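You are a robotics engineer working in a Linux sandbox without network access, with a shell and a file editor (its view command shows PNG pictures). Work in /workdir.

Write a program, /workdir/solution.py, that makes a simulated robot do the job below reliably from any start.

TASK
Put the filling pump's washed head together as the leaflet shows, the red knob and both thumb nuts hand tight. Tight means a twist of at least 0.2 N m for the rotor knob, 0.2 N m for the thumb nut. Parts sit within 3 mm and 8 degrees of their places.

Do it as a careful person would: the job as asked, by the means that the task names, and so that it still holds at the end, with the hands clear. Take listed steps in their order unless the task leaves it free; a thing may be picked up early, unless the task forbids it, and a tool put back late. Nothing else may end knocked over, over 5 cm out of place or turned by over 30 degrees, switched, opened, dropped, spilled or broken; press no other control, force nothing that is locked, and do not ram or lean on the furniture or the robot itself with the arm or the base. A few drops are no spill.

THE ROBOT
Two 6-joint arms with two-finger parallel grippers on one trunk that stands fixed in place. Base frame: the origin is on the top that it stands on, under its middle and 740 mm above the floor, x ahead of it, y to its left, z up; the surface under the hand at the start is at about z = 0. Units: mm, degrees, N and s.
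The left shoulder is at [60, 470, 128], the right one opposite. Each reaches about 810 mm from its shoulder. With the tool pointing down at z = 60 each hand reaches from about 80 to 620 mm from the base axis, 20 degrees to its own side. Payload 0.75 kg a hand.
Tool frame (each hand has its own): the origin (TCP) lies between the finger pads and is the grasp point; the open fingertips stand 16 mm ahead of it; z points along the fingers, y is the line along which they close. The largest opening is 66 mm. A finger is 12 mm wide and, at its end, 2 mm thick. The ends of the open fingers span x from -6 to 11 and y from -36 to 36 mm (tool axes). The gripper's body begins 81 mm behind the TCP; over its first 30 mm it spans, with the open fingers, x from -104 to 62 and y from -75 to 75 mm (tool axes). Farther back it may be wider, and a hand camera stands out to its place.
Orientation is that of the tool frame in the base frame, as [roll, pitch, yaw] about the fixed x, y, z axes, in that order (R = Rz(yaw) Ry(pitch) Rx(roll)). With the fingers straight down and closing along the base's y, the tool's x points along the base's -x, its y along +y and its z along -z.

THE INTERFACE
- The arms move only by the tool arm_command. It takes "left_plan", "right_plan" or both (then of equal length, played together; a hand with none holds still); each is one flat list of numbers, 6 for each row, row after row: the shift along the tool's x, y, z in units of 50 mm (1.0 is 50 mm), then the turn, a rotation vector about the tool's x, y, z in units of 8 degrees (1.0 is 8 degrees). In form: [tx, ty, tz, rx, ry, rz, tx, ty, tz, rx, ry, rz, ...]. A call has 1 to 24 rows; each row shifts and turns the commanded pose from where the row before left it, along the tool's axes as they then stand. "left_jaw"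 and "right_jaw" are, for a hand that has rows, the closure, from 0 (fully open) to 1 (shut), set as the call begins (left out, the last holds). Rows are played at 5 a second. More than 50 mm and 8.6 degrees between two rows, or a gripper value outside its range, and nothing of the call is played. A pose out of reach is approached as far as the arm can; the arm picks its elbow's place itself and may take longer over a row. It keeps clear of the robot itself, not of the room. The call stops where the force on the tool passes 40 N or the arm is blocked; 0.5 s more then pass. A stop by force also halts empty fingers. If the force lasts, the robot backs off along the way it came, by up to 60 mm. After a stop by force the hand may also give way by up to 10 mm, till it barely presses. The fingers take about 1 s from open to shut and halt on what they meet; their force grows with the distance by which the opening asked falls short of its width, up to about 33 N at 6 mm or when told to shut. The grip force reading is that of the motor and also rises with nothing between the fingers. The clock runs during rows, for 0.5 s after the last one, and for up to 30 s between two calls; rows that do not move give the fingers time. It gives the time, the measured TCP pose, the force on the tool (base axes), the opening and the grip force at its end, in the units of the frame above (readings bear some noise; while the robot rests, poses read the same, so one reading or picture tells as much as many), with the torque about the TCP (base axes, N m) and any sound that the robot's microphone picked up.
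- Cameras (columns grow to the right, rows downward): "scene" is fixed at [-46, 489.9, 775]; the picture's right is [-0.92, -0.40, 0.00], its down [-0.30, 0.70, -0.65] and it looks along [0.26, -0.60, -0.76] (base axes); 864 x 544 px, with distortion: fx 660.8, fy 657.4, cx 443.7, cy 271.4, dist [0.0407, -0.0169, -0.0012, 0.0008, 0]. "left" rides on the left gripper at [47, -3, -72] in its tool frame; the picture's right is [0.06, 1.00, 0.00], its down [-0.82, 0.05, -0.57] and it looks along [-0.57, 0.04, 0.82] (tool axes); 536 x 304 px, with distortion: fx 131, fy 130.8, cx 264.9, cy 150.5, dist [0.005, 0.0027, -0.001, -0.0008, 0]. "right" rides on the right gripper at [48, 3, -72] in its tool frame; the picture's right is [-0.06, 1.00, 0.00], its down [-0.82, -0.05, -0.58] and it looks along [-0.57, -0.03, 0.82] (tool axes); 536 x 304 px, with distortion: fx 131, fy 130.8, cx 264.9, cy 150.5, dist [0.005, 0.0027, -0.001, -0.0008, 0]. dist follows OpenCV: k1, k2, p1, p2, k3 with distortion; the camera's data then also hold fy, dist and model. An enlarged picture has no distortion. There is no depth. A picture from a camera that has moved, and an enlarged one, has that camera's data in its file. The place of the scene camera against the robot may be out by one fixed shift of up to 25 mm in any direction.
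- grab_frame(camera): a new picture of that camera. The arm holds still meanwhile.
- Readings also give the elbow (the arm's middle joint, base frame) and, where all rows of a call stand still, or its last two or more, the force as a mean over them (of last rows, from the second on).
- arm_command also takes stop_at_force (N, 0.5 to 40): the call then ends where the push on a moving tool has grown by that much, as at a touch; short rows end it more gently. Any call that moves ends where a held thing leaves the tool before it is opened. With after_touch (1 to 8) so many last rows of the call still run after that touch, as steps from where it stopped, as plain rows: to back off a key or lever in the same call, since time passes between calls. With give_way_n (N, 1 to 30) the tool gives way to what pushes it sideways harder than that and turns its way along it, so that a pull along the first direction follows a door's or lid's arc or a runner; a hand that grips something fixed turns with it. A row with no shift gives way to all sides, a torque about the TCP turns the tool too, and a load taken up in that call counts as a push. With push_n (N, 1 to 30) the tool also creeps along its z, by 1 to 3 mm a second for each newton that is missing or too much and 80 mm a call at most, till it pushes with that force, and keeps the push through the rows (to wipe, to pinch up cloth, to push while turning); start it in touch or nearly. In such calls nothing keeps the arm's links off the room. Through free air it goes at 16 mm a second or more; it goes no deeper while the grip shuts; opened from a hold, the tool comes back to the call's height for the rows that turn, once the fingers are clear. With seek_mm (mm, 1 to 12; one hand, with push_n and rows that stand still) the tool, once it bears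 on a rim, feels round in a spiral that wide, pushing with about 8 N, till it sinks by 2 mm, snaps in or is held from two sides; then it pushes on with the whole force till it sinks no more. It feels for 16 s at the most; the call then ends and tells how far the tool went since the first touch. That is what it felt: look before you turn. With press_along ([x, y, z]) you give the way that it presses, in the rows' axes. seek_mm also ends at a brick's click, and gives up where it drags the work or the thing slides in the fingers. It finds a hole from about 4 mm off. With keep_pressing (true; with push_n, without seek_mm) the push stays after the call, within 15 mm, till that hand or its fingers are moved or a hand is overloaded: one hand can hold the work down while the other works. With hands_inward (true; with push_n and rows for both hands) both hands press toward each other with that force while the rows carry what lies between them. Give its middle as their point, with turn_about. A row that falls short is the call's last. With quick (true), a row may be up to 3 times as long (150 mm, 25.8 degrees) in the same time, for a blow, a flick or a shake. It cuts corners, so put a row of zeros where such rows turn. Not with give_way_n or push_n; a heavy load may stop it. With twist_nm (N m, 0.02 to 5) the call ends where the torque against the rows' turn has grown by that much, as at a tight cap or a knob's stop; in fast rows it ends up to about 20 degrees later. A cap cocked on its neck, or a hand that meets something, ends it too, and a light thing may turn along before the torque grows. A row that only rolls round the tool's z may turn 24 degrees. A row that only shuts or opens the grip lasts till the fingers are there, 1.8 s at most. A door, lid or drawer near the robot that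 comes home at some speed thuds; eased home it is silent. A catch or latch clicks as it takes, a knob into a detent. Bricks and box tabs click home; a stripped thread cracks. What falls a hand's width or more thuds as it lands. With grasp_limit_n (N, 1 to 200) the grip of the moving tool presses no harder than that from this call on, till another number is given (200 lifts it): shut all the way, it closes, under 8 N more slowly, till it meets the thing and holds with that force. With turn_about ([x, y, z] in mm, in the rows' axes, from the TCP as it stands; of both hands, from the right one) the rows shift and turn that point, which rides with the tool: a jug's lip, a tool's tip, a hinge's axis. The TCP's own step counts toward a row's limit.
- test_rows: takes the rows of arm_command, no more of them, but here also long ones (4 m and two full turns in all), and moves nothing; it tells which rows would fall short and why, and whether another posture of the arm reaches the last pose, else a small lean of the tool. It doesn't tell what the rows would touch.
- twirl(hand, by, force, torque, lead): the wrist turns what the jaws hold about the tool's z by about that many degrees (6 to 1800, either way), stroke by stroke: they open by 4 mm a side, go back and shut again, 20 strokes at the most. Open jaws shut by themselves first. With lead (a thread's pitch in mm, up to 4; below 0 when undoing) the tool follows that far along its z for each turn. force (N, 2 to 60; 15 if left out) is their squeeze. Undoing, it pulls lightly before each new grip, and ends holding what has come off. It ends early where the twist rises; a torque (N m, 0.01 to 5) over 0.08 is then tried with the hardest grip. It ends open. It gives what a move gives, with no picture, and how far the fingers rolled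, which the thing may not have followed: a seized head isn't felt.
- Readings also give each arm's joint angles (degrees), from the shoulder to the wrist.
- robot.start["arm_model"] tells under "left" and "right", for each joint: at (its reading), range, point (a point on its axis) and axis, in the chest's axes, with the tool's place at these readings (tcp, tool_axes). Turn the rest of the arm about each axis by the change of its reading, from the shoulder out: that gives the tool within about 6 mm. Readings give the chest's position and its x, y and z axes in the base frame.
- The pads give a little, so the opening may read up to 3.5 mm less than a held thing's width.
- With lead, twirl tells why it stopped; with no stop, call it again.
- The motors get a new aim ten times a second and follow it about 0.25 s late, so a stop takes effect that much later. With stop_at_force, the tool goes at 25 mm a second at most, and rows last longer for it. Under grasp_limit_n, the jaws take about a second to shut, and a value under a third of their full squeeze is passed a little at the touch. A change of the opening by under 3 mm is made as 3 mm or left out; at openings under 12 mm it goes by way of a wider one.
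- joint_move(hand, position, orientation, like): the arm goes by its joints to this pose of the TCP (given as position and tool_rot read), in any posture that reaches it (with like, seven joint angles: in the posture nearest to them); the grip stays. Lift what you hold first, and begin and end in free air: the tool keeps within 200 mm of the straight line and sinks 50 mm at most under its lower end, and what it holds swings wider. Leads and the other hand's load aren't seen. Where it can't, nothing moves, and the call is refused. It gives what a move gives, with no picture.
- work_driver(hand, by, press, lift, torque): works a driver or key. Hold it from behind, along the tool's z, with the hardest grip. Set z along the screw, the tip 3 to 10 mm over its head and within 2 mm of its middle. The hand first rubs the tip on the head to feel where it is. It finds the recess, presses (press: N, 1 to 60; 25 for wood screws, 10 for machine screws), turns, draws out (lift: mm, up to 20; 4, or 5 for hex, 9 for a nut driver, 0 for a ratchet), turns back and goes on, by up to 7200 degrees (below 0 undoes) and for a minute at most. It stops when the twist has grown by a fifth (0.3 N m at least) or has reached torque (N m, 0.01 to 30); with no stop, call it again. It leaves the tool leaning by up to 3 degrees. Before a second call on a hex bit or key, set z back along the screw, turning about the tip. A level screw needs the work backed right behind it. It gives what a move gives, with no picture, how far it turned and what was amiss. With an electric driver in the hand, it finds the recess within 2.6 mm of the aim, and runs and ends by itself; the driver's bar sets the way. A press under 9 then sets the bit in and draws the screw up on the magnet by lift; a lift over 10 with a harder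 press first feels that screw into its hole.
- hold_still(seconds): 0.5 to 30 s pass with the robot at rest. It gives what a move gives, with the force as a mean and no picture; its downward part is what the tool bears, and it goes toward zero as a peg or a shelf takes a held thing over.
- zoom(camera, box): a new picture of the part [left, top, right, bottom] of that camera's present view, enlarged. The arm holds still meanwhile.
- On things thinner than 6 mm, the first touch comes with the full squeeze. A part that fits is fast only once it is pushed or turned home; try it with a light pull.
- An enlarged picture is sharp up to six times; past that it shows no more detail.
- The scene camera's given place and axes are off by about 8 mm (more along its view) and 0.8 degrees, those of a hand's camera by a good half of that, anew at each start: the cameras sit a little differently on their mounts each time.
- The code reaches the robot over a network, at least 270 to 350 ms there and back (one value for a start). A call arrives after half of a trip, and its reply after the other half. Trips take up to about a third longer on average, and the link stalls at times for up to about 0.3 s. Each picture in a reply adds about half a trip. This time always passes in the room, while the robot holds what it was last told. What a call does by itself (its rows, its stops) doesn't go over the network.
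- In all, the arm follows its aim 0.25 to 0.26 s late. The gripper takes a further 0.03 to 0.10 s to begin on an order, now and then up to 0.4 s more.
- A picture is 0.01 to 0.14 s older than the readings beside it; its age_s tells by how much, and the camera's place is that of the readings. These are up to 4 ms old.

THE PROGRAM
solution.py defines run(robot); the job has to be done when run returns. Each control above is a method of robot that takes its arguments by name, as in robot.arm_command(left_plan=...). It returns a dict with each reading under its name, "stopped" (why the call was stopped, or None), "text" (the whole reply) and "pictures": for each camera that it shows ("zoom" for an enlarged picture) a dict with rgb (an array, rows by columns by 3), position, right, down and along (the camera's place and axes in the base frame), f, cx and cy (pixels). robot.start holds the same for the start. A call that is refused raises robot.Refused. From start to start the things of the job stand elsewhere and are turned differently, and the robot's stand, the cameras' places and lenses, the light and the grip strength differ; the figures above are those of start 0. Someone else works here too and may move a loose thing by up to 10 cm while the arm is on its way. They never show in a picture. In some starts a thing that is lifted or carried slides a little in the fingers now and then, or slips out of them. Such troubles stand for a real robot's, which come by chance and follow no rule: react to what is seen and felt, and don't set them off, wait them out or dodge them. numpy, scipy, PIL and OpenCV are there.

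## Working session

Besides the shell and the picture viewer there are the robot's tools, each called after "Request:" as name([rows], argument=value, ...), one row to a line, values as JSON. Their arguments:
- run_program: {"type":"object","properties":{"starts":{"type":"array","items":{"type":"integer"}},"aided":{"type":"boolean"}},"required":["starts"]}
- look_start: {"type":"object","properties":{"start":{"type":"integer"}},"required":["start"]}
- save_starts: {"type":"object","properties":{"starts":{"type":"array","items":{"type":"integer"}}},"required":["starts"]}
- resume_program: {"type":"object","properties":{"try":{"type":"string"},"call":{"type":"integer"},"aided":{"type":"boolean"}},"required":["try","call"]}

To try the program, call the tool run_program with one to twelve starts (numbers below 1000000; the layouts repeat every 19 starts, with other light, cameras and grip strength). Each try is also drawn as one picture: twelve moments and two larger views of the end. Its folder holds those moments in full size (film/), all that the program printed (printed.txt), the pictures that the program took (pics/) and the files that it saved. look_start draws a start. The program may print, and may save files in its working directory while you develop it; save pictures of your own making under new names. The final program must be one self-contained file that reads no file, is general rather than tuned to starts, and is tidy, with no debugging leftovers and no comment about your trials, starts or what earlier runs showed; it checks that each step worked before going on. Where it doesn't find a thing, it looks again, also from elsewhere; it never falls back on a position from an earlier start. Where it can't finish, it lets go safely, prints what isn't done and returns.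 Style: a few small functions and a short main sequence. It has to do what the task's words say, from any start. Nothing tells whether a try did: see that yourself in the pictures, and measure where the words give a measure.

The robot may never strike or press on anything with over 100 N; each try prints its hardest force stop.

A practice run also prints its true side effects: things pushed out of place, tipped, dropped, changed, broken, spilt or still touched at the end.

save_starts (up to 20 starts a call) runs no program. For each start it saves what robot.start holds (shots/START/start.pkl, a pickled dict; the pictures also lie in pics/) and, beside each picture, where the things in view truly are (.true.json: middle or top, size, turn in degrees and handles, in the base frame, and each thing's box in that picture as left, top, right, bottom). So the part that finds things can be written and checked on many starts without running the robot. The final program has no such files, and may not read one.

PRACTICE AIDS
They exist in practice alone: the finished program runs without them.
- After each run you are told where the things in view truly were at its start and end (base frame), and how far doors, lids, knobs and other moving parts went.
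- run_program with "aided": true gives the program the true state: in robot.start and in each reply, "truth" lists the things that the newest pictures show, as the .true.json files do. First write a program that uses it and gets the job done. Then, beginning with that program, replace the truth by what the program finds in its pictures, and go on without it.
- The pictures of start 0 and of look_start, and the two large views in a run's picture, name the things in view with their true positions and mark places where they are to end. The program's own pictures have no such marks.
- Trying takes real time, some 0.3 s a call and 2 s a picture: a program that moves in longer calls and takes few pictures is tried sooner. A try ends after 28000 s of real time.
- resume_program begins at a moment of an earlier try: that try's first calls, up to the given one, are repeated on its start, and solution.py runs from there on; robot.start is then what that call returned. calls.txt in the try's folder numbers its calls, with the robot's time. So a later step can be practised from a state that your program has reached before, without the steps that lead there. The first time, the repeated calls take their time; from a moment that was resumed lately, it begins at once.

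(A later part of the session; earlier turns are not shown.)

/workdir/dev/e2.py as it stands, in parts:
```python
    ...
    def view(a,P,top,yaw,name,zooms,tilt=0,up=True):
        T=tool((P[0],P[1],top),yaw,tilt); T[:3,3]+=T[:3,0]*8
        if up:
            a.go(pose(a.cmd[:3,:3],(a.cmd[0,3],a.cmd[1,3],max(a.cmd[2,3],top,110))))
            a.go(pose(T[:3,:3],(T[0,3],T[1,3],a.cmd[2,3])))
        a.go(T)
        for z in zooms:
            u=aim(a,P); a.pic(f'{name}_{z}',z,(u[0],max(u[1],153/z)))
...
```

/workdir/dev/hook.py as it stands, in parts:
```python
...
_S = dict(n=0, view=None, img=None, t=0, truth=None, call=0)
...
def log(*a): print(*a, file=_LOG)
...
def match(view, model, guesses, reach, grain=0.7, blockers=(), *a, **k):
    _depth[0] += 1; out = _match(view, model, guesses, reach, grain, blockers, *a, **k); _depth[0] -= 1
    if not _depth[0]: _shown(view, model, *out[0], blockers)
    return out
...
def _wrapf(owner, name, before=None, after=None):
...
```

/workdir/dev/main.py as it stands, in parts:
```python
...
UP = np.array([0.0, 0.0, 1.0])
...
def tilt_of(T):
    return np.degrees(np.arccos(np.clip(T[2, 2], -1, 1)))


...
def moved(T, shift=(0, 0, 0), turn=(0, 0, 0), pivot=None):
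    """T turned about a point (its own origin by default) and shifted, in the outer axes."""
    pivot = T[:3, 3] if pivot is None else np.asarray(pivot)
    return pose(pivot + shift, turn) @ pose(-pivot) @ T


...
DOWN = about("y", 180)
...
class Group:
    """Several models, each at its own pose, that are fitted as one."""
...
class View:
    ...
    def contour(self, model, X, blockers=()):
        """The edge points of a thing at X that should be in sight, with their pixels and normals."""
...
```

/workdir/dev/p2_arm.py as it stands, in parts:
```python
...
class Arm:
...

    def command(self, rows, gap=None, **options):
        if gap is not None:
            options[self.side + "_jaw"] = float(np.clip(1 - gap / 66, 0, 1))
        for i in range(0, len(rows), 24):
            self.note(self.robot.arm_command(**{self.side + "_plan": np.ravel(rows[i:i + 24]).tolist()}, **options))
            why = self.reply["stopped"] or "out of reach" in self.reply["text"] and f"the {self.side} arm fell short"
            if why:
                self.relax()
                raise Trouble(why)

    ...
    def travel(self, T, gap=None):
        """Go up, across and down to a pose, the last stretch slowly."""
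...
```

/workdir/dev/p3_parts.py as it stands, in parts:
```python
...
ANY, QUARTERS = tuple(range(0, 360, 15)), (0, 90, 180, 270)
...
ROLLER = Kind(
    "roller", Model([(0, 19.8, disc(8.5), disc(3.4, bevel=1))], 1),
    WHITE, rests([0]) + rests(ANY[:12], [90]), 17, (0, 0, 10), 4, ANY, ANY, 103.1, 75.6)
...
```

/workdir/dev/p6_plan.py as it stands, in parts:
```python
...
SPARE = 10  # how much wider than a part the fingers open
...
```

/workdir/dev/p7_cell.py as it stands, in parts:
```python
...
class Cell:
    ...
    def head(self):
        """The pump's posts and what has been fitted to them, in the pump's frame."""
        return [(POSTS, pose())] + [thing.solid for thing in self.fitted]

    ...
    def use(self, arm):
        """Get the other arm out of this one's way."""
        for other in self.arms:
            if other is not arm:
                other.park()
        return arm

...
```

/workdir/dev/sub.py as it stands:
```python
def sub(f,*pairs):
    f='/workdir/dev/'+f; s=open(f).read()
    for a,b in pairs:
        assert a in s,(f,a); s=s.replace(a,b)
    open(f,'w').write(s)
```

```bash
cd /workdir; cat dev/p3_parts.py dev/p4_find.py dev/p5_search.py
```

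```text
# ---------------------------------------------------------------- the things

@dataclass(eq=False)
class Kind:
    name: str
    model: Model
    tint: tuple         # logs of red and of blue over green, and of its least brightness over the picture's
    rests: list         # the turns in which it may lie about
    width: float        # between the fingers
    hold: tuple         # the point of it that is gripped
    depth: float        # how far the fingertips reach past that point
    grips: tuple        # the turns of the hand about it in which it can be gripped
    fits: tuple         # the turns in which it fits
    entry: float        # height of its underside where it meets its guides
    seat: float         # and where it is home
    screwed: bool = False


@dataclass(eq=False)
class Thing:
    kind: Kind
    pose: np.ndarray
    score: float = 1.0

    @property
    def solid(self):
        return self.kind.model, self.pose

    @property
    def middle(self):
        return carry(self.pose, self.kind.model.middle)

    @property
    def points(self):
        return carry(self.pose, self.kind.model.points)

    @property
    def bottom(self):
        return self.points[:, 2].min()

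    def overlaps(self, other):
        return norm(self.middle - other.middle) < 0.65 * max(self.kind.model.radius, other.kind.model.radius) + 6


def rests(yaws, tilts=(0,)):
    return [about("z", yaw) @ about("x", tilt) for tilt in tilts for yaw in yaws]


PINS = [(18.5, 0), (0, 18.5), (-18.5, 0), (0, -18.5)]
STUDS = [(50, 6), (-50, 6)]
DECK = 62.5  # height of the pump's top; the pump's frame lies under its shaft, with y to its back
ANY, QUARTERS = tuple(range(0, 360, 15)), (0, 90, 180, 270)
TEAL, RED, ORANGE = (-0.72, 0, -2), (0.75, -0.08, -2), (0.2, -0.33, -1)
WHITE, STEEL, BLACK = (0.04, -0.07, 0), (0.02, -0.04, -0.5), (0, 0, -3)

BODY = Model([(0, DECK - 1, box(84, 79, 5))], 6)
POSTS = Model([(DECK, 64.1, disc(13.6)), (64.1, 97.3, box(5.7, 5.7)), (97.3, 115.4, disc(3.95, bevel=1))]
              + [(DECK, 124, disc(4, x, y, 1)) for x, y in STUDS])
PUMP = Group([(BODY, pose()), (Model(POSTS.solids, 3), pose())])
BOARD = Model([(0, 6, box(105, 95, 8))] + [(6, 16, disc(3, -60, y)) for y in (-67.5, -22.5, 22.5, 67.5)], 5)

ROTOR = Kind(
    "rotor", Model([(0, 11.5, disc(27), box(6.5, 6.5))] + [(11.5, 39, disc(3, x, y, 1.2)) for x, y in PINS]),
    TEAL, rests(ANY[:6]), 54, (0, 0, 6), 3, ANY, QUARTERS, 115.4, 64.1)
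ROLLER = Kind(
    "roller", Model([(0, 19.8, disc(8.5), disc(3.4, bevel=1))], 1),
    WHITE, rests([0]) + rests(ANY[:12], [90]), 17, (0, 0, 10), 4, ANY, ANY, 103.1, 75.6)
DISC = Kind(
    "disc", Model([(0, 8.9, disc(27), disc(4.4), *[disc(3.4, x, y) for x, y in PINS])]),
    TEAL, rests(ANY[:6]), 54, (0, 0, 5), 3, ANY, QUARTERS, 115.4, 97.3)
KNOB = Kind(
    "knob", Model([(0, 5, disc(7.8), disc(4.3)), (5, 20, disc(13), disc(4.3))], 1),
    RED, rests([0], [0, 180]) + rests(ANY, [90]), 26, (0, 0, 11), 5, ANY, ANY, 115.4, 106.2, screwed=True)
TRACK = Kind(
    "track", Model([(0, 45.5, box(62, 28, 6, y=18), disc(30.5), *[disc(4.6, x, y) for x, y in STUDS]),
                    (12, 44.6, box(10.5, 10.9, 1, y=56.8))], 2),
    BLACK, rests(range(0, 360, 8)), 21, (0, 61.5, 33), 7, (90, 270), (0,), 124, DECK)
COVER = Kind(
    "cover", Model([(0, 4.5, box(62, 41, 8.3, y=5), disc(16.5), *[disc(4.7, x, y) for x, y in STUDS]),
                    (4.5, 24, box(17.5, 6.6, 1.5, y=33))], 2),
    ORANGE, rests(range(0, 360, 8)), 35, (0, 33, 14), 5, (90, 270), (0,), 124, 108)
NUT = Kind(
    "thumb nut", Model([(0, 5, disc(9), disc(4.3)), (5, 14, disc(13), disc(4.3))], 1),
    STEEL, rests([0], [0, 180]) + rests(ANY[::3], [22, 44]) + rests(ANY[::2], [90]), 26, (0, 0, 9), 5.5, ANY, ANY, 124, 112.5, screwed=True)
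SEQUENCE = [ROTOR, ROLLER, ROLLER, ROLLER, ROLLER, DISC, KNOB, TRACK, COVER, NUT, NUT]
KINDS = [TRACK, COVER, DISC, ROTOR, KNOB, NUT, ROLLER]  # the easiest to tell come first


# ---------------------------------------------------------------- finding the pump

def locate_pump(robot):
    """Likely poses of the pump, from the scene camera."""
    height, width = robot.start["pictures"]["scene"]["rgb"].shape[:2]
    picture = robot.zoom(camera="scene", box=[0, 0, width, height])["pictures"]["zoom"]
    view = View(picture, camera_of(picture))
    guesses = [pose((x, y, 0), UP * yaw) for x, y, yaw in product((160, 260, 360), (-100, 0, 100), range(0, 360, 6))]
    return match(view, PUMP, guesses, 60, grain=2.5, slack=(15, 15, 1.5, 1.5), keep=8)


def heading(arm, point):
    x, y, _ = point - arm.shoulder
    return np.degrees(np.arctan2(y, x))


def viewpoint(arm, point, back, lean=0, side=0, roll=0):
    """A pose of the hand that looks at a point from back mm away, leaning toward the arm's own shoulder."""
    facing = pose(point, UP * (heading(arm, point) + side))
    return facing @ about("y", -lean) @ about("z", roll - side) @ DOWN @ pose(-UP * back)


def solve_zero_errors(arms, sightings, pump):
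    """Set the arms' zero errors so that all sightings agree on one level pump. Gives the pump's pose."""
    def placed(x):
        return pose((x[0], x[1], 0), UP * x[2])

    def misfit(x):
        errors = dict(zip(arms, x[3:].reshape(-1, 6)))
        misses = [inv(placed(x)) @ forward(arm.shoulder, q + errors[arm]) @ seen for arm, q, seen in sightings]
        return np.r_[np.ravel([np.r_[(carry(M, UP * 95) - UP * 95) / 0.4, turn_of(M) / 0.2] for M in misses]), x[3:] / 2]

    start = np.r_[pump[:2, 3], np.degrees(np.arctan2(pump[1, 0], pump[0, 0])), *[arm.zero_error for arm in arms]]
    x = least_squares(misfit, start, loss="soft_l1").x
    for arm, error in zip(arms, x[3:].reshape(-1, 6)):
        arm.zero_error = error
    return placed(x)


def sight_pump(arm, pump, rough):
    """The pump's pose as the hand's camera sees it, or None."""
    view = arm.look(carry(pump, POSTS.points), 35 if rough else 15)
    if rough:
        guesses = spread(pump, (-30, -10, 10, 30), (-10, 10), (-4, 4, 176, 184), carry(pump, (0, 3, 0)))
    else:
        guesses = spread(pump, (-7, 7), (-6, 0, 6), (-2, 2))
    X, score = match(view, POSTS, guesses, 12, grain=1.5, slack=(15, 15, 8, 8), keep=10)[0]
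    return X if score > 0.55 else None


def calibrate(arms, pump):
    """Look at the pump from several sides with each arm. Gives its pose."""
    sightings = []
    for arm in arms:
        count = 0
        for stance in [(110, 25, 0, 0), (90, 28, 45, 80), (220, 45, 0, 0), (90, 28, -45, -80), (130, 35, 20, -40)]:
            arm.travel(viewpoint(arm, carry(pump, UP * 90), *stance))
            seen = sight_pump(arm, pump, rough=count == 0)
            if seen is not None:
                sightings.append((arm, arm.reading, inv(arm.tool) @ seen))
                pump, count = solve_zero_errors(arms, sightings, seen), count + 1
            if count == 4:
                break
        arm.park()
        if count < 2:
            raise Trouble("the pump wasn't found")
    return pump


# ---------------------------------------------------------------- finding the parts

def tinted(view, kind):
    """Which pixels have the colour of that kind of part."""
    green = view.tone[..., 1]
    hue = view.tone[..., [0, 2]] - green[..., None]
    return (norm(hue - kind.tint[:2], axis=2) < 0.22) & (green > np.median(green) + kind.tint[2])


def share_tinted(view, mask, thing):
    """How much of a thing's picture has its colour."""
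    patch = np.zeros(mask.shape, np.uint8)
    cv2.fillConvexPoly(patch, cv2.convexHull(np.int32(view.pixel(thing.points))), 1)
    return mask[patch > 0].sum() / (patch.sum() + 1)


def search(view, kind, spots, reach, blockers):
    """The parts of a kind that rest within reach mm of these spots."""
    model, mask, found = kind.model, tinted(view, kind), []
    turns = [moved(T, -np.r_[carry(T, model.middle)[:2], carry(T, model.points)[:, 2].min()]) for T in kind.rests]
    for spot in spots:
        (u, v), r = view.pixel(spot).astype(int), int(view.scale(spot) * (reach + model.radius))
        if not view.shows(spot)[0] or mask[max(v - r, 0):v + r, max(u - r, 0):u + r].sum() < 100:
            continue
        for X, score in match(view, model, [moved(T, spot) for T in turns], reach, 0.9, (), (5, 5, 15, 15), 12, 3):
            thing = Thing(kind, X, score)
            shown = len(view.in_sight(thing.points, blockers)) / len(model.points)
            if abs(thing.bottom - spot[2]) < 12 and shown > 0.65 and share_tinted(view, mask, thing) > 0.3:
                found.append(Thing(kind, X, score * (0.8 + 0.2 * shown)))
    return found


def inspect(arm, thing, blockers, reach):
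    """A close look at a part that should be within reach mm of its known pose. Gives the part as it is seen."""
    view = arm.look(thing.points, reach)
    leans = [(0, 0, 0), swing(thing.pose[:3, 2], UP)] + [18 * T[:3, 0] for T in rests(QUARTERS)]
    guesses = [moved(thing.pose, UP * z, lean, thing.middle) for z in (-4, 0, 4) for lean in leans]
    if thing.kind.screwed and tilt_of(thing.pose) > 60:
        guesses += [X @ moved(pose(), turn=(180, 0, 0), pivot=thing.kind.hold) for X in guesses]
    return Thing(thing.kind, *match(view, thing.kind.model, guesses, reach, 0.6, blockers, (5, 5, 12, 12), keep=8)[0])


def sift(found, known, wanted, least):
    """The known things, and the best of the new finds that don't stand in them or in one another."""
    things = list(known)
    for kind in KINDS:
        finds = sorted((t for t in found if t.kind is kind and t.score > least), key=lambda t: -t.score)
        for thing in finds:
            if sum(t.kind is kind for t in things) < wanted.count(kind) and not any(thing.overlaps(other) for other in things):
                things.append(thing)
    return things
```

```bash
cd /workdir; cat dev/p6_plan.py dev/p7_cell.py
```

```text
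# ---------------------------------------------------------------- choosing a grasp

FINGER = np.array([[-81, -33, 25, 8, 42], [-50, -25, 21, 6, 42], [-35, -20, 18, 5, 25], [16, -1.4, 8.5, 0, 1.6]])
HOUSING = np.array([p for x, y, z in [((-35, 30), (-75, 75), (-125, -81)), ((-104, -35), (-23, 23), (-140, -81)),
                                      ((30, 64), (-12, 12), (-95, -66))]
                    for p in product(np.linspace(*x, 4), np.linspace(*y, 5), z)])
STANDS = Model([(0, 500, disc(50))] + [(0, h, disc(r, 60, y)) for h, r in ((20, 108), (140, 75)) for y in (470, -470)], 50)
WALL = Model([(0, 282, box(5, 600))], 100)
SPARE = 10  # how much wider than a part the fingers open
HOVER = 12  # how far over its guides a part is lined up
WORST = 150  # the cost from which a plan isn't tried


@lru_cache
def hand_points(gap):
    """Points all over the hand, and the room that each should have."""
    points = [HOUSING]
    for z in (16, 12, 8, 3, -3, -10, -18, -26, -35, -43, -50, -65, -81):
        x0, x1, y0, y1 = (np.interp(z, FINGER[:, 0], c) for c in FINGER.T[1:])
        points += [list(product(np.linspace(x0, x1, 4), (side * (y0 + gap / 2), side * (y1 + gap / 2)), [z]))
                   for side in (1, -1)]
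    points = np.vstack(points)
    return points, 2.5 + 0.08 * (16 - points[:, 2])


def crowding(points, room, obstacles):
    """A cost for points that come too near the table or other things."""
    gaps = [points[:, 2] + 0.5]
    for model, X in obstacles:
        if norm(points - carry(X, model.middle), axis=1).min() < model.radius + 10:
            gaps.append(model.distance(carry(inv(X), points)) + (0.5 if model is BOARD else 0))
    return sum(max((room - gap).max(), 0) ** 2 for gap in gaps)


def awkwardness(arm, T, rise, gap, obstacles):
    """A cost for having the hand at T, with this opening, and lifting it by rise mm."""
    cost = (tilt_of(T @ DOWN) / 30) ** 2
    wrist = carry(T, -HAND * UP)
    if T[2, 2] > -0.3 or (wrist[0] < 65 and wrist[1] * arm.sign < 90):
        return np.inf
    for P in (T, moved(T, UP * rise)):
        q = joints(arm.shoulder, P)
        spare = np.minimum(q - JOINT_RANGE[0], JOINT_RANGE[1] - q)
        if spare.min() < 0:
            return np.inf
        cost += np.maximum(1 - spare / [10, 10, 26, 30, 10, 25], 0) ** 2 @ [3, 3, 7, 3, 3, 3] + (q[3] / 90) ** 2
    points, room = hand_points(gap)
    return cost + crowding(carry(T, points), room, obstacles)


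@dataclass
class Grasp:
    tool: np.ndarray    # the tool's pose in the part's frame
    lean: float         # the angle between the fingers and the part's axis


def grasps(kind):
    pad = pose((0 if kind.screwed else -3, 0, kind.depth - 16))
    leans = (0, 10, 20, 30) + tuple(range(40, 151, 10)) * (kind.fits is ANY)
    return [Grasp(pose(kind.hold, UP * yaw) @ about("y", lean) @ DOWN @ pad, abs(lean))
            for yaw in kind.grips for lean in sorted({*leans, *np.negative(leans)})]


def alike(thing):
    """The poses that a part's present one can't be told from; a round part gets a level y axis."""
    kind, X = thing.kind, thing.pose
    if kind.fits is not ANY or not 8 < tilt_of(X) < 172:
        return [X]
    X = X @ about("z", np.degrees(np.arctan2(X[2, 1], X[2, 0])))
    flipped = moved(X, turn=X[:3, 1] * 180, pivot=thing.middle)
    return [X, flipped] if kind is ROLLER and tilt_of(X) > 60 else [X]


@dataclass
class Plan:
    cost: float
    arm: Arm = None
    start: np.ndarray = None
    grasp: Grasp = None
    goal: np.ndarray = None
    final: bool = False


def best_plan(arms, thing, goals, rise, lean_cost, obstacles, loyalty):
    """The best way to take a part to one of the goals (each a cost and a pose), which it meets from rise mm above.

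    A grasp that the hand is poised for costs less by the loyalty."""
    picks = [Plan(awkwardness(arm, X @ grasp.tool, 25, thing.kind.width + SPARE, obstacles + [thing.solid])
                  + lean_cost(grasp.lean) - loyalty * arm.near(moved(X @ grasp.tool, UP * 30)), arm, X, grasp)
             for arm, X, grasp in product(arms, alike(thing), grasps(thing.kind)) if lean_cost(grasp.lean) < np.inf]
    best, known = Plan(WORST), {}
    for pick in sorted(picks, key=lambda p: p.cost):
        plans = []
        for cost, goal in goals:
            if pick.cost + cost < best.cost:
                T = goal @ pick.grasp.tool
                key = (pick.arm, *np.round(T.ravel(), 2))
                if key not in known:
                    known[key] = awkwardness(pick.arm, T, rise, thing.kind.width + 6, obstacles)
                plans.append(replace(pick, cost=pick.cost + cost + known[key], goal=goal))
        plans = sorted((plan for plan in plans if plan.cost < best.cost), key=lambda p: p.cost)[:3]
        if plans and pick.arm.reaches(pick.start @ pick.grasp.tool):
            best = next((plan for plan in plans if plan.arm.reaches(plan.goal @ plan.grasp.tool)), best)
    return best


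# ---------------------------------------------------------------- the table as the robot knows it

TILES = [(x, y, 3) for x in range(-110, 480, 70) for y in range(-420, 421, 70)]
LEDGE = [(x, y, DECK) for x in (-55, 0, 55) for y in (-57, 57)]  # where a part can be stood on the pump
OUTLOOKS = [(x, y) for y in (-215, 215) for x in (350, 270, 190, 115)]
MORE_OUTLOOKS = [(350, 0), (260, 0), (170, 0)] + [(x, side * y) for side in (1, -1) for x, y in
                                                  ((35, 215), (-45, 215), (330, 400), (230, 400))]
LIKELY, SURE = 0.54, 0.62  # shares of a part's edges that a close picture has to show


class Cell:
    def __init__(self, robot):
        self.robot, self.arms = robot, [Arm(robot, "right"), Arm(robot, "left")]
        self.pump, self.board, self.loose, self.fitted = None, [], [], []
        self.last_seen = {}  # for each kind, where one was last lost sight of

    def head(self):
        """The pump's posts and what has been fitted to them, in the pump's frame."""
        return [(POSTS, pose())] + [thing.solid for thing in self.fitted]

    def spot(self, kind):
        """Where on the pump the next part of this kind goes."""
        count = sum(thing.kind is kind for thing in self.fitted)
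        return pose((*{ROLLER: PINS, NUT: STUDS}.get(kind, [(0, 0)])[count], kind.seat))

    def solids(self, but=None):
        built = [(model, self.pump @ X) for model, X in [(BODY, pose())] + self.head()]
        return built + self.board + [thing.solid for thing in self.loose if thing is not but]

    def obstacles(self, but):
        """All that the hand must keep clear of; the leaflet leans somewhere behind the pump and the parts."""
        foot = max(self.pump[0, 3] + 140, 370, *(thing.points[:, 0].max() + 20 for thing in self.loose))
        return self.solids(but) + [(STANDS, pose()), (WALL, pose((foot, 0, 0), (0, 20, 0)))]

    def use(self, arm):
        """Get the other arm out of this one's way."""
        for other in self.arms:
            if other is not arm:
                other.park()
        return arm

    def handiest(self, point):
        """The arm that reaches a point with ease; if both do, the one that is down there already."""
        return self.use(min(self.arms, key=lambda arm: max(norm((point - arm.shoulder)[:2]), 520) - (arm.tool[2, 3] < 185)))

    def clear_hands(self):
        """Open and lift any hand that is down among the things."""
        for arm in self.arms:
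            arm.relax()
            if arm.tool[2, 3] < TRAVEL_HEIGHT - 40:
                with suppress(Trouble):
                    arm.grip(min(arm.gap + 8, 66))
                    arm.rise(40)

    def find_pump(self):
        for arm in self.arms:
            arm.relax()
            arm.find_fingers()
            arm.park()
        for guess, _ in locate_pump(self.robot)[:3]:
            with suppress(Trouble):
                self.pump = calibrate(self.arms, guess)
                return
        raise Trouble("the pump wasn't found")

    def follow_pump(self, arm, blockers=(), reach=12):
        """Measure the pump afresh, since it slides when it is pushed."""
        view = arm.look(carry(self.pump, POSTS.points), reach * 2 / 3)
        guesses = spread(self.pump, yaws=np.arange(-reach / 4, reach / 4 + 1, 3))
        X, score = match(view, Group(self.head()), guesses, reach, 0.6, blockers, (3, 0.05, 0.05, 1), reach // 3)[0]
        if score > 0.33:
            self.pump = X

    def find_board(self):
        arm = self.use(self.arms[1])
        arm.travel(pose((215, 215, 270)) @ DOWN)
        view = arm.look([(60, 50, 0), (60, 380, 0), (440, 215, 0)])
        guesses = spread(pose((250, 215, 0)), range(-105, 106, 30), yaws=range(-18, 19, 3))
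        X, score = match(view, BOARD, guesses, 17, 2.0, self.solids(), (9, 1, 0.2, 3), keep=12)[0]
        self.board = [(BOARD, pose((*X[:2, 3], 0), UP * turn_of(X)[2]))] * bool(score > 0.35)

    def scan(self, x, y, kinds, found):
        """Add to found the parts of these kinds that a hand sees from high over that place, each seen twice."""
        arm = self.use(self.arms[int(y >= 0)])
        arm.travel(pose((x, y, TRAVEL_HEIGHT)) @ DOWN, 66)
        view = arm.look([(x - 100, y - 180, 10), (x - 100, y + 180, 10), (x + 70, y, 10)], 2)
        fitted = [Thing(thing.kind, self.pump @ thing.pose) for thing in self.fitted]
        head = [(side, 10, min(thing.middle[2] + 5, 110)) for thing in fitted[-1:] for side in (-30, 30)]
        spots = np.vstack([TILES, carry(self.pump, LEDGE + [(-45, 0, DECK), (45, 0, DECK)] + head)])
        for kind in kinds:
            sure = [thing for thing in fitted + self.loose + found if thing.kind is kind and thing.score > SURE]
            for thing in sift(search(view, kind, spots, 40, [(BODY, self.pump)]), sure, SEQUENCE + KINDS, 0.45):
                if not any(thing.overlaps(other) for other in self.loose + sure):
                    seen = inspect(arm, thing, [], 8)
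                    seen.score -= 0.06 * (kind is NUT and 60 < tilt_of(seen.pose) < 120)  # edge on, it looks like much else
                    found.append(seen)

    def survey(self):
        found = []
        for x, y in OUTLOOKS:
            self.scan(x, y, KINDS, found)
        self.loose = sift(found, [], SEQUENCE, LIKELY)

    def find(self, kind):
        """A loose part of this kind; if none is known, it is looked for, first where it was lost."""
        found, wanted, lost = [], SEQUENCE[len(self.fitted):], self.last_seen.get(kind, (200, 200))
        for x, y in sorted(OUTLOOKS + MORE_OUTLOOKS, key=lambda at: np.hypot(at[0] - 30 - lost[0], (at[1] - lost[1]) / 1.5)):
            if not any(thing.kind is kind for thing in self.loose):
                self.scan(x, y, [kind], found)
                self.loose = sift(found, self.loose, wanted, SURE)
        self.loose = sift(found, self.loose, wanted, LIKELY)
        for thing in self.loose:
            if thing.kind is kind:
                return thing
        raise Trouble(f"no {kind.name} was found")

    def lose(self, thing):
        self.loose.remove(thing)
        self.last_seen[thing.kind] = thing.middle
```

```bash
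cd /workdir; cat dev/p8_work.py; cat dev/hook.py; cat dev/build.sh dev/sum.sh
```

```text
# ---------------------------------------------------------------- taking a part

def clearings(arm, thing, obstacles):
    """Where a part can lie on the bare table with its top toward the arm, each with a cost for the lack of room."""
    spots = np.array([(x, y, 3) for x in range(110, 400, 25) for y in range(-40, 320, 25)])
    room = np.min([model.distance(carry(inv(X), spots)) + 30 * (model is BOARD) for model, X in obstacles], 0)
    lying = pose(UP * thing.kind.width / 2) @ about("y", -90) @ pose(-thing.kind.model.middle)
    return [(20 - room[i] / 10, pose(spots[i] * [1, 1, 0], UP * (heading(arm, spots[i]) + yaw)) @ lying)
            for i in np.argsort(-room)[:4] for yaw in (-30, 0, 30)]


def choose(cell, thing, loyalty=0):
    """Plan to fit a part at once if that goes well; else to stand it on the pump, or to lay it where there is room."""
    kind, obstacles = thing.kind, cell.obstacles(but=thing)
    seats = [(0, cell.pump @ cell.spot(kind) @ about("z", yaw)) for yaw in kind.fits]
    plans = [replace(best_plan(cell.arms, thing, seats, kind.entry - kind.seat + HOVER,
                               lambda lean: (lean / 15) ** 2 if lean <= 30 else np.inf, obstacles, loyalty), final=True)]
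    if plans[0].cost > 6 and len(kind.fits) > 1:
        ledges = [(6, cell.pump @ pose(at, UP * yaw)) for at in LEDGE for yaw in ANY[::2] if kind is not NUT or at[1] < 0]
        plans.append(best_plan(cell.arms, thing, ledges, 20, lambda lean: 0 if lean < 75 else np.inf, obstacles, loyalty))
    if min(plan.cost for plan in plans) > 25 and tilt_of(thing.pose) > 60:
        plans.append(best_plan(cell.arms, thing, clearings(cell.arms[1], thing, obstacles), 20, lambda lean: 0, obstacles, loyalty))
    plan = min(plans, key=lambda p: p.cost)
    if not plan.arm:
        cell.lose(thing)
        raise Trouble(f"the {kind.name} is out of reach")
    return plan


def approach(cell, thing):
    """Hover over a part, and look and plan again until the plan holds."""
    plan = choose(cell, thing)
    for loyalty in (1, 4, 12, 30):
        cell.use(plan.arm).travel(moved(plan.start @ plan.grasp.tool, UP * 30), thing.kind.width + SPARE)
        seen = inspect(plan.arm, thing, cell.solids(but=thing), 15)
        if seen.score < 0.43:
            cell.lose(thing)
            raise Trouble(f"the {thing.kind.name} isn't where it was")
        thing.pose = seen.pose
        plan = choose(cell, thing, loyalty)
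        if plan.arm.near(moved(plan.start @ plan.grasp.tool, UP * 30)):
            return plan
    raise Trouble(f"no steady way to grip the {thing.kind.name}")


class Load:
    """A part in a hand, from its pick-up until it is let go."""

    def __init__(self, cell, thing, plan):
        self.cell, self.thing, self.kind, self.plan, self.arm = cell, thing, thing.kind, plan, plan.arm
        self.held = inv(plan.grasp.tool)

    @property
    def pose(self):
        return self.arm.tool @ self.held

    def caught(self):
        return abs(self.arm.gap + 1 - self.kind.width) < 3.5

    def pick(self):
        arm, T = self.arm, self.plan.start @ self.plan.grasp.tool
        arm.move(moved(T, UP * 25), moved(T, UP * 14), step=6, gap=self.kind.width + SPARE)
        arm.move(moved(T, UP * 6), step=4)
        arm.settle(T, 1.5, 2, 3)
        self.held = inv(arm.tool) @ self.plan.start
        self.held[1, 3] -= carry(self.held, self.kind.hold)[1]
        arm.grip(0)
        if not self.caught():
            raise Trouble(f"the {self.kind.name} wasn't caught")
        self.cell.loose.remove(self.thing)
        arm.rise(35)
        self.look()

    def look(self):
        """Measure how the part lies in the fingers; if it isn't plainly as it was, it is looked for more widely."""
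        kind, fits = self.kind, []
        view = self.arm.look(carry(self.pose, kind.model.points), 6)
        for slides, leans in [((-3, 0, 3), (-8, 0, 8)), (range(-9, 10, 3), range(-40, 41, 10))]:
            guesses = [self.arm.tool @ moved(self.held, UP * z, (0, lean, 0), carry(self.held, kind.hold))
                       for z in slides for lean in leans]
            if not fits or fits[0][1] < 0.55:
                fits += match(view, kind.model, guesses, max(slides) + 3, 0.4, [], (4, 4, 8, 8), keep=5)
        X, score = max(fits, key=lambda fit: fit[1])
        if score < 0.35 or not self.caught():
            raise Trouble(f"the {kind.name} isn't seen in the hand")
        self.held = inv(self.arm.tool) @ X

    def set_down(self, goal):
        self.arm.travel(moved(goal, UP * 20) @ inv(self.held))
        with suppress(Trouble):
            self.look()
        for height in (10, 4, 0, -2):
            if (self.pose - goal)[2, 3] > 0:
                self.arm.move(moved(goal, UP * height) @ inv(self.held), step=4)
        self.cell.loose.insert(0, Thing(self.kind, goal))
        self.let_go(35)

    def let_go(self, lift):
        self.arm.grip(max(self.arm.gap, self.kind.width) + 7)
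        self.arm.rise(lift)
        self.arm.relax()

    def give_up(self):
        """Put the part back if it is still held; else remember where the hand lost it."""
        self.arm.relax()
        if self.thing in self.cell.loose:
            self.let_go(35)
        elif self.arm.gap > 5 and self.arm.reply[self.arm.side + "_grip_force"] > 5:
            self.set_down(self.plan.start)
        else:
            self.cell.last_seen[self.kind] = self.arm.tool[:3, 3]


# ---------------------------------------------------------------- putting a part on its guides

class Fitting:
    """A held part on its way onto its guides."""

    def __init__(self, load):
        self.load, self.kind, self.arm, self.cell = load, load.kind, load.arm, load.cell
        self.spot, self.entry = inv(load.cell.pump) @ load.plan.goal, self.kind.entry - self.kind.seat

    def tool_at(self, height):
        return moved(self.cell.pump @ self.spot, UP * height) @ inv(self.load.held)

    @property
    def height(self):
        """How far the part is over its seat."""
        return (self.load.pose - self.cell.pump @ self.spot)[2, 3]

    def look(self):
        """Measure the held part and the pump from one place."""
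        self.load.look()
        self.cell.follow_pump(self.arm, [(self.kind.model, self.load.pose)])
        if norm(turn_of(self.load.plan.grasp.tool @ self.load.held)) > 25 and self.kind.fits is not ANY:
            raise Trouble(f"the {self.kind.name} has slipped in the fingers")

    def line_up(self):
        self.arm.travel(self.tool_at(self.entry + HOVER))
        self.look()
        self.arm.move(self.tool_at(self.entry + 7), step=4)
        self.look()
        self.arm.settle(self.tool_at(self.entry + 4), 0.7, 2.5, 5)

    def lower(self, to):
        """Go down step by step. Tells whether the part got there without being held up."""
        aim = self.height
        with suppress(Trouble):
            while self.height > to + 1 and aim > to - 4:
                aim = max(aim - (4 if aim > self.entry - 6 or aim < to + 8 else 7), to - 4)
                self.arm.move(self.tool_at(aim), step=10)
                if self.height > aim + 7 or self.arm.reply[self.arm.side + "_contact_force"][2] > 12:
                    break
        return self.height < to + 2.5

    def seek(self):
        """Feel round for the way in."""
        with suppress(Trouble):
            self.arm.command(np.zeros((2, 6)), push_n=6, seek_mm=3, press_along=(-UP @ self.arm.tool[:3, :3]).tolist())
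        self.arm.relax()

    def slide_on(self):
        """Slide the part home or, if it is screwed, onto the tip of its thread, and let go of it."""
        depth = self.entry - 3.8 if self.kind.screwed else 0
        for _ in range(3):
            self.line_up()
            if self.lower(depth) or self.seek() or self.lower(depth):
                return self.load.let_go(self.entry - depth + 20)
            self.arm.rise(self.entry + HOVER - self.height)
        raise Trouble(f"the {self.kind.name} doesn't go on")


def check(cell, kind, arm=None):
    """The next part of a kind, if it is seen on its guides: by a hand that is there already, or from two sides."""
    thread = (kind.entry - kind.seat) * kind.screwed
    for roll in [None] * bool(arm) + [40, -40]:
        middle = carry(cell.pump @ cell.spot(kind), kind.model.middle)
        if roll:
            arm = cell.handiest(middle)
            arm.travel(viewpoint(arm, middle, 100, 15, roll=roll))
        halfway = cell.spot(kind) @ pose(UP * thread / 2)
        cell.follow_pump(arm, [(kind.model, cell.pump @ halfway)], 36 if roll else 12)
        meant = Thing(kind, cell.pump @ halfway)
        cell.loose = [thing for thing in cell.loose if not (thing.kind is kind and thing.overlaps(meant))]
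        seen = inspect(arm, meant, cell.solids(), 8)
        miss = inv(meant.pose) @ seen.pose
        if seen.score > 0.45 and norm(miss[:2, 3]) < 3 and abs(miss[2, 3]) < 3 + thread / 2 and norm(turn_of(miss)) < 7:
            return seen
    cell.loose[:0] = [seen] * bool(seen.score > 0.55)
    return None


def put_on(cell, kind):
    """Fetch a part, changing the grip on it as often as needed, and put it on the pump. Gives the arm that did it."""
    for _ in range(5):
        thing = cell.find(kind)
        if kind is TRACK:  # once held, it hides the pump
            plan = choose(cell, thing)
            cell.use(plan.arm).travel(moved(plan.goal @ plan.grasp.tool, UP * 90))
            cell.follow_pump(plan.arm)
        load = Load(cell, thing, approach(cell, thing))
        try:
            load.pick()
            if load.plan.final:
                Fitting(load).slide_on()
                return load.arm
            load.set_down(load.plan.goal)
        except Trouble:
            load.give_up()
            raise
    raise Trouble(f"no good grip on the {kind.name}")


# ---------------------------------------------------------------- screwing

STROKE = 160        # the wrist turns from minus to plus this angle
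LIGHT, FIRM = 10, 200
ENOUGH, AMPLE = 0.27, 0.3  # N m as read; both leave room for the wrist's own friction


def over(arm, thing):
    """The tool's pose at the start of a stroke: upright, unless the arm has to lean it a little to reach."""
    for lean in range(7):
        T = viewpoint(arm, carry(thing.pose, thing.kind.hold), 16 - thing.kind.depth, lean)
        if joints(arm.shoulder, T)[2] > 23:
            break
    return T @ about("z", -STROKE - joints(arm.shoulder, T)[5])


def regrip(arm, thing):
    """Open, turn the wrist back and centre the fingers on a part that sits on its thread."""
    arm.grip(thing.kind.width + SPARE)
    arm.move(moved(arm.tool, UP * max(thing.points[:, 2].max() + 18 - arm.tool[2, 3], 0)))
    arm.roll(-STROKE)
    seen = inspect(arm, thing, [], 10)
    if seen.score < 0.35:
        raise Trouble(f"the {thing.kind.name} isn't seen on its thread")
    thing.pose = pose(seen.pose[:3, 3])
    arm.move(moved(over(arm, thing), UP * 8), step=5)
    arm.settle(over(arm, thing), 1.3, 2, 4)


def squeeze(arm, thing, force):
    arm.grip(0, force)
    if abs(arm.gap + 1 - thing.kind.width) > 3.5:
        raise Trouble(f"the {thing.kind.name} isn't on its thread")


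def tighten(arm):
    """Turn on until the twist is ample or the stroke ends. Gives the greatest twist."""
    twists = [0]
    if not arm.roll(STROKE - 40, 7, twist_nm=0.2):
        while max(twists) < AMPLE and len(twists) < 7 and arm.aim[5] < STROKE:
            arm.roll(arm.aim[5] + 5)
            twists.append(arm.twist)
    return max(twists)


def screw_home(cell, thing):
    """Run a part down with a light grip, then tighten it until a fresh, firm grip finds it tight and seated."""
    arm = cell.handiest(thing.middle)
    arm.travel(moved(over(arm, thing), UP * 25), thing.kind.width + SPARE)
    near_seat, tight = False, 0
    for _ in range(20):
        regrip(arm, thing)
        left = thing.pose[2, 3] - thing.kind.seat
        near_seat = left < (3.5 if near_seat else 2)
        squeeze(arm, thing, FIRM if near_seat else LIGHT)
        if near_seat:
            tight = tight + 1 if tighten(arm) > ENOUGH else 0
        else:
            near_seat = not arm.roll(STROKE, twist_nm=0.1)
        if tight == 2:
            break
    arm.grip(thing.kind.width + SPARE)
    arm.rise(35)
    if tight < 2:
        raise Trouble(f"the {thing.kind.name} isn't tight")


# ---------------------------------------------------------------- the job

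def fit(cell, kind):
    """Put the next part in its place, trying again when something goes wrong."""
    for attempt in range(8):
        try:
            thing = attempt and check(cell, kind) or check(cell, kind, put_on(cell, kind))
            if not thing:
                cell.last_seen[kind] = cell.pump[:3, 3]
                raise Trouble(f"the {kind.name} doesn't sit in its place")
            if kind.screwed:
                screw_home(cell, thing)
            cell.fitted.append(Thing(kind, cell.spot(kind)))
            return
        except Trouble as trouble:
            print(f"trying again: {trouble}")
            cell.clear_hands()
    raise Trouble(f"the {kind.name} couldn't be fitted")


def run(robot):
    cell = Cell(robot)
    try:
        cell.find_pump()
        cell.find_board()
        cell.survey()
        for kind in SEQUENCE:
            fit(cell, kind)
    except (Trouble, robot.Refused) as trouble:
        print(f"{trouble}; not done:", ", ".join(kind.name for kind in SEQUENCE[len(cell.fitted):]))
    with suppress(Trouble, robot.Refused):
        cell.clear_hands()
        for arm in cell.arms:
            arm.park()


# ================= development hook =================
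import re, pickle as _pk, time as _tm, os as _os
np.set_printoptions(suppress=True, linewidth=220, precision=1)
_LOG = open('log.txt', 'w', buffering=1)
_S = dict(n=0, view=None, img=None, t=0, truth=None, call=0)
_STD = {'t', 'truth', 'chest position', 'chest axes'} | {f'{s}_{k}' for s in ('left', 'right') for k in ('position', 'tool_rot', 'contact_force', 'torque', 'finger_gap', 'grip_force', 'joint angles', 'elbow', 'mean_force')}
def log(*a): print(*a, file=_LOG)
def _flush():
    if _S['img'] is not None: cv2.imwrite(f"v{_S['n']:03}.jpg", _S['img'], [1, 88])
class _Proxy:
    def __init__(s, r): s._r = r; s.start = r.start; s.Refused = r.Refused; _S['truth'] = r.start.get('truth')
    def __getattr__(s, name):
        f = getattr(s._r, name)
        def call(**k):
            r = f(**k); _S['call'] += 1
            if r.get('truth'): _S['truth'] = r['truth']
            _S['t'] = r.get('t', _S['t'])
            if name == 'test_rows':
                if 'every row' not in r['text']: log(f"  #{_S['call']} test", re.sub(r'row [\d, ]+ ', '', r['text'])[:110])
            elif name != 'zoom':
                side = k.get('hand') or ('left' if 'left_plan' in k else 'right')
                kk = {a.replace('_plan', '').replace('left', 'L').replace('right', 'R'): (len(b) // 6 if a.endswith('plan') else b) for a, b in k.items() if a != 'press_along'}
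                extra = [l for l in r['text'].split('\n') if l.split(':')[0] not in _STD and 'joints allow' not in l and '_mean force' not in l]
                log(f"  #{_S['call']} {_S['t']} {name[:5].replace('arm_c', '')}", *[f'{a}={round(b,2) if isinstance(b,float) else b}' for a, b in kk.items()], '|', r.get(side + '_position'), 'F', r.get(side + '_contact_force'), 'M', r.get(side + '_torque'), 'g', r.get(side + '_finger_gap'), r.get(side + '_grip_force'), 'STOP' if r.get('stopped') else '', ' / '.join(extra)[:400])
            return r
        return call
_View_init = View.__init__
def _vi(s, picture, camera):
    _View_init(s, picture, camera); _flush(); _S['n'] += 1; s.n = _S['n']; _S['view'] = s
    _S['img'] = np.ascontiguousarray(s.rgb[:, :, ::-1]); cv2.putText(_S['img'], str(s.n), (3, 14), 0, .5, (0, 0, 255), 1)
    s.picture = picture
View.__init__ = _vi
_look = Arm.look
def _lk(s, *a, **k):
    v = _look(s, *a, **k)
    _pk.dump(dict(picture={k: (cv2.imencode('.png', x)[1] if k == 'rgb' else x) for k, x in v.picture.items()}, camera=v.camera, tool=s.tool, gap=s.gap, side=s.side, reading=s.reading, mount=s.mount, truth=_S['truth']), open(f'v{v.n:03}.pkl', 'wb'))
    return v
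Arm.look = _lk
_depth = [0]
def _name(m):
    for k, v in globals().items():
        if v is m or (isinstance(v, Kind) and v.model is m): return k
    return type(m).__name__
def _shown(view, model, X, sc, bl):
    if view is _S['view']:
        for u in view.contour(model, X, bl)[1]: cv2.circle(_S['img'], tuple((u * 16).astype(int).tolist()), 10, (0, 255, 255) if sc > .5 else (255, 0, 255), -1, cv2.LINE_AA, 4)
        _flush()
    log(f"    v{view.n} {_name(model)} {sc:.2f} at {carry(X, model.middle)} tilt {tilt_of(X):.1f} yaw {np.degrees(np.arctan2(X[1,0],X[0,0])):.1f}")
_match, _refine = match, refine
def match(view, model, guesses, reach, grain=0.7, blockers=(), *a, **k):
    _depth[0] += 1; out = _match(view, model, guesses, reach, grain, blockers, *a, **k); _depth[0] -= 1
    if not _depth[0]: _shown(view, model, *out[0], blockers)
    return out
def refine(view, model, X, blockers=(), *a, **k):
    out = _refine(view, model, X, blockers, *a, **k)
    if not _depth[0]: _shown(view, model, *out, blockers)
    return out
_search = search
def search(view, *a):
    _depth[0] += 1; out = _search(view, *a); _depth[0] -= 1
    return out
def ck(cell, name):
    st = dict(pump=cell.pump, board=[X for _, X in cell.board], loose=[(t.kind.name, t.pose) for t in cell.loose], fitted=[(t.kind.name, t.pose) for t in cell.fitted],
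              arms=[{k: v for k, v in a.__dict__.items() if k not in ('robot', 'reply')} for a in cell.arms], call=_S['call'])
    _pk.dump(st, open(f'ck_{name}.pkl', 'wb')); log('CHECKPOINT', name, 'call', _S['call'], 't', _S['t'])
def restore(robot, f):
    st = _pk.load(open(f, 'rb')); K = {k.name: k for k in KINDS}; cell = Cell.__new__(Cell); cell.robot = robot; cell.arms = []; cell.last_seen = {}; _S['call'] = st['call']
    for d in st['arms']:
        a = Arm.__new__(Arm); a.__dict__.update(d); a.robot = robot; cell.arms.append(a)
        if a.side + '_position' in robot.start: a.note(robot.start)
    cell.pump = st['pump']; cell.board = [(BOARD, X) for X in st['board']]
    cell.loose = [Thing(K[n], X) for n, X in st['loose']]; cell.fitted = [Thing(K[n], X) for n, X in st['fitted']]
    return cell
def show(tag, T): log('   ', tag, T[:3, 3], 'turn', turn_of(T))
def tr(name): return [(t['centre'], t['tilt'], t['yaw']) for t in _S['truth'] or [] if name.split()[-1] in t['name'].split()[-1]]
def _wrapf(owner, name, before=None, after=None):
    d = owner if isinstance(owner, dict) else None
    f = d[name] if d else getattr(owner, name)
    def g(*a, **k):
        if before: before(*a, **k)
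        r = f(*a, **k)
        if after: after(r, *a, **k)
        return r
    if d: d[name] = g
    else: setattr(owner, name, g)
_G = globals()
def _off(f): return inv(f.cell.pump @ f.spot) @ f.load.pose
_wrapf(_G, 'fit', lambda cell, kind: (ck(cell, len(cell.fitted)), log('=====', kind.name, _S['t'])), lambda r, c, k: log('  FITTED', k.name, _S['t']))
_wrapf(_G, 'choose', None, lambda p, cell, th, *a: log('  plan', p.arm.side, p.grasp.lean, round(p.cost, 1), 'final' if p.final else p.goal[:3, 3]))
_wrapf(Load, 'pick', lambda l: log('  pick', l.thing.middle, round(tilt_of(l.thing.pose)), 'truth', min(tr(l.kind.name), key=lambda t: norm(t[0] - l.thing.middle), default=None)))
_wrapf(Load, 'look', None, lambda r, l, *a: log('    held', carry(l.plan.grasp.tool @ l.held, l.kind.hold) - l.kind.hold, turn_of(l.plan.grasp.tool @ l.held), l.arm.gap))
_wrapf(Load, 'give_up', lambda l: log('  GIVE UP', l.arm.gap))
_wrapf(Cell, 'survey', None, lambda r, c: [log('  found', t.kind.name, t.middle, round(t.score, 2), round(tilt_of(t.pose))) for t in c.loose])
_wrapf(Cell, 'follow_pump', lambda c, *a: _S.update(old=c.pump), lambda r, c, arm, *a: log('    pump', arm.side, (inv(_S['old']) @ c.pump)[:3, 3], round(turn_of(inv(_S['old']) @ c.pump)[2], 1), 'z', round(c.pump[2, 3], 1)))
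_wrapf(_G, 'check', None, lambda r, c, k, *a: log('  CHECK', k.name, r and ((inv(c.pump @ c.spot(k)) @ r.pose)[:3, 3], round(r.score, 2), round(tilt_of(r.pose), 1))))
_wrapf(Fitting, 'line_up', None, lambda r, f: show('lined', _off(f)))
_wrapf(Fitting, 'lower', None, lambda r, f, *a: show(f'lowered {r}', _off(f)))
_wrapf(Fitting, 'seek', None, lambda r, f, *a: show('SOUGHT', _off(f)))
_wrapf(_G, 'regrip', None, lambda r, arm, th: log('  regrip', arm.side, 'left', round(th.pose[2, 3] - th.kind.seat, 1), 'off', (arm.tool - over(arm, th))[:3, 3], min(tr(th.kind.name), key=lambda t: norm(t[0] - th.middle), default=None), 'elbow', round(arm.reading[2])))
_wrapf(_G, 'tighten', None, lambda r, arm: log('  TWIST', r, 'at', round(arm.reading[5])))
_wrapf(Arm, 'roll', None, lambda r, arm, *a, **k: log('    tw', round(arm.twist, 2), r))
_wrapf(_G, 'inspect', None, lambda r, arm, th, bl, reach: th.score < 1 and log('    INSP', th.kind.name, th.middle, round(th.score, 2), round(tilt_of(th.pose)), '->', r.middle, round(r.score, 2), round(tilt_of(r.pose))))
def _ti(s, *a): Exception.__init__(s, *a); 'torque grew' in a[0] or 'sank' in a[0] or log('  TROUBLE', *a)
Trouble.__init__ = _ti
_run = globals().get('run')
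def run(robot):
    t = _tm.time()
    try: (globals().get('experiment') or _run)(_Proxy(robot))
    except Exception as e:
        import traceback; log(traceback.format_exc()); print('CRASH', repr(e))
    finally: _flush(); log('real', round(_tm.time() - t), 'cpu', round(_tm.process_time()))
def _mv(r, s, *poses, **k):
    if k.get('step', 45) <= 6 and norm((s.tool - poses[-1])[:3, 3]) > 7: log('    BIGMISS', s.side, (s.tool - poses[-1])[:3, 3])
    if k.get('step', 45) <= 6 and _S.get('joints'):
        g = joints(s.shoulder, poses[-1]) - s.zero_error
        with np.printoptions(precision=2): log('       miss', s.reading - g, 'lead', s.aim - s.reading + s.sag(s.reading), 'lag', s.lag[0, :5], s.lag[1, :5], 'xyz', np.round((s.tool - poses[-1])[:3, 3], 1))
_wrapf(Arm, 'move', None, _mv)
#!/bin/bash
# build.sh [experiment files]: solution.py = parts + hook + experiment ; build.sh final: parts only
cd /workdir/dev
cat p[0-9]_*.py > main.py
if [ "$1" = final ]; then cp main.py ../solution.py; else cat main.py hook.py "$@" > ../solution.py; fi
python3 -c "import ast;ast.parse(open('/workdir/solution.py').read())" && python3 -c "import main"
#!/bin/bash
# sum.sh RUN : one-glance summary of each start of a run
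for d in /workdir/runs/$1_start*; do echo "--- $(basename $d)"; grep -E 'TROUBLE|FITTED|SOUGHT|TWIST|GIVE|Error|^real' $d/log.txt | sed -E 's/ +/ /g; s/FITTED (thumb )?//; s/SOUGHT.*/SOUGHT/' | cut -c1-110 | tr '\n' ';'; echo; done
```

```bash
cd /workdir/dev && python3 - <<'EOF'
from sub import sub
sub('p3_parts.py',
 ("    grips: tuple        # the turns of the hand about it in which it can be gripped\n",
  "    grips: tuple        # the turns of the hand about it in which it can be gripped\n"),
 ("ANY, QUARTERS = tuple(range(0, 360, 15)), (0, 90, 180, 270)\n",
  "ANY, QUARTERS = tuple(range(0, 360, 15)), (0, 90, 180, 270)\nFRONT, BEHIND = 90, 270  # grips on a tab, by the side that the camera is on; from behind it sees little of the pump\n"),
 ("7, (90, 270), (0,)", "7, (FRONT, BEHIND), (0,)"),
 ("5, (90, 270), (0,)", "5, (FRONT, BEHIND), (0,)"))
sub('p6_plan.py',
 ("    lean: float         # the angle between the fingers and the part's axis\n",
  "    lean: float         # the angle between the fingers and the part's axis\n    cost: float\n"),
 ("""@ DOWN @ pad, abs(lean))
""", """@ DOWN @ pad, abs(lean),
                  8 * (kind.grips is not ANY and yaw == BEHIND))
"""),
 ("+ lean_cost(grasp.lean) - loyalty", "+ grasp.cost + lean_cost(grasp.lean) - loyalty"))
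sub('p7_cell.py',
 ("""        X, score = match(view, Group(self.head()), guesses, reach, 0.6, blockers, (3, 0.05, 0.05, 1), reach // 3)[0]
        if score > 0.33:
""", """        head = Group(self.head())
        X, score = match(view, head, guesses, reach, 0.6, blockers, (3, 0.05, 0.05, 1), reach // 3)[0]
        if score > 0.33 and len(view.contour(head, X, blockers)[0]) > 90:
"""))
sub('p5_search.py',
 ("""    if thing.kind.screwed and tilt_of(thing.pose) > 60:
""", """    if thing.kind is ROLLER and tilt_of(thing.pose) > 60:  # it is about as long as it is wide
        guesses += [moved(thing.pose, turn=UP * yaw, pivot=thing.middle) for yaw in ANY[1:12]]
    if thing.kind.screwed and tilt_of(thing.pose) > 60:
"""))
sub('p8_work.py',
 ("""            if (self.pose - goal)[2, 3] > 0:
""", """            if (self.pose - goal)[2, 3] > 0 and not self.arm.bears:
"""),
 ("""if self.height > aim + 7 or self.arm.reply[self.arm.side + "_contact_force"][2] > 12:""", "if self.height > aim + 7 or self.arm.bears:"),
 ("""            cell.use(plan.arm).travel(moved(plan.goal @ plan.grasp.tool, UP * 90))
""", """            above = plan.goal @ plan.grasp.tool
            cell.use(plan.arm).travel(moved(above, (*(cell.pump - above)[:2, 3], 90)), kind.width + SPARE)
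"""))
sub('p2_arm.py',
 ("""    def command(self, rows""", """    @property
    def bears(self):
        \"\"\"Whether the hand presses down on something.\"\"\"
        return self.reply[self.side + "_contact_force"][2] > 12

    def command(self, rows"""))
sub('hook.py',
 ("""_wrapf(_G, 'choose', None, lambda p, cell, th, *a: log('  plan', p.arm.side, p.grasp.lean,""", """_wrapf(_G, 'choose', None, lambda p, cell, th, *a: log('  plan', p.arm.side, 'BEHIND' * bool(p.grasp.cost), p.grasp.lean,"""),
 ("""    if view is _S['view']:
        for u in""", """    _S['pts'] = len(view.contour(model, X, bl)[1])
    if view is _S['view']:
        for u in"""),
 ("""{sc:.2f} at {carry""", """{sc:.2f} n{_S['pts']} at {carry"""))
EOF
./build.sh; grep -h "lean\|Fz" /dev/null; cd /workdir; grep -h -B3 -A12 'GIVE UP' runs/025_start35*/log.txt | cut -c1-200 | head -60
```

```text
    v142 Group 0.53 at [247.  -44.3  94.2] tilt 0.2 yaw -86.4
    pump right [ 0.3 -0.1  0. ] 1.9 z -0.1
  TROUBLE the cover has slipped in the fingers
  GIVE UP 35.4
  #570 791.5 joint hand=right position=[265.98184008141106, -47.09275789375621, 180.37528268554888] orientation=[178.22804773323216, -11.89104591138182, -177.05466066314597] like=[59.4, 27.8, 0.0, 63.
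  #572 795.0  R=12 | [144.5, -302.5, 67.2] F [0.5, 10.0, 7.1] M [-0.71, 0.18, -0.2] g 35.5 33.0  
  #573 796.3  R=2 | [144.8, -305.5, 52.9] F [1.6, 6.6, 10.0] M [-0.81, 0.29, -0.17] g 35.5 33.2  
    v143 COVER 0.16 at [ 115.6 -329.7   47.8] tilt 11.8 yaw -58.7
    v143 COVER 0.37 at [ 124.  -322.    62.8] tilt 43.5 yaw -60.1
    held [ 1.4 -0.6  2.3] [-16.2   2.1  -0. ] 35.5
  #575 799.3  R=7 | [140.2, -312.2, 41.8] F [3.1, 9.4, 2.7] M [-0.53, 0.12, 0.03] g 35.1 32.8  
  #576 800.3  R=1 | [140.8, -313.5, 35.5] F [-1.2, -4.8, 22.9] M [-0.02, 0.44, 0.0] g 35.2 33.1  
  #577 801.8  R=1 | [141.9, -312.9, 33.7] F [1.1, 0.3, 1.0] M [0.38, 0.22, 0.05] g 35.1 32.7 STOP stops so far: 1, the hardest at 40 N / stopped in row 1 (right hand): the force on the tool passed its
  #578 802.8 joint hand=right position=[142.49021943928267, -311.11383388553344, 35.27189830948876] orientation=[-178.81968659775325, 15.893844724563484, -148.1603357557881] like=[75.8, -28.9, 0.0, 15
  TROUBLE stopped in row 1 (right hand): the force on the tool passed its limit at 40 N (the readings are from after the stop); the commanded pose is now the measured one
  #579 803.8 joint hand=right position=[142.48942638200293, -311.113846259788, 35.3728898075513] orientation=[-178.82028311131597, 15.893798040709035, -148.26055409320466] like=[75.8, -28.9, 0.0, 159.
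```

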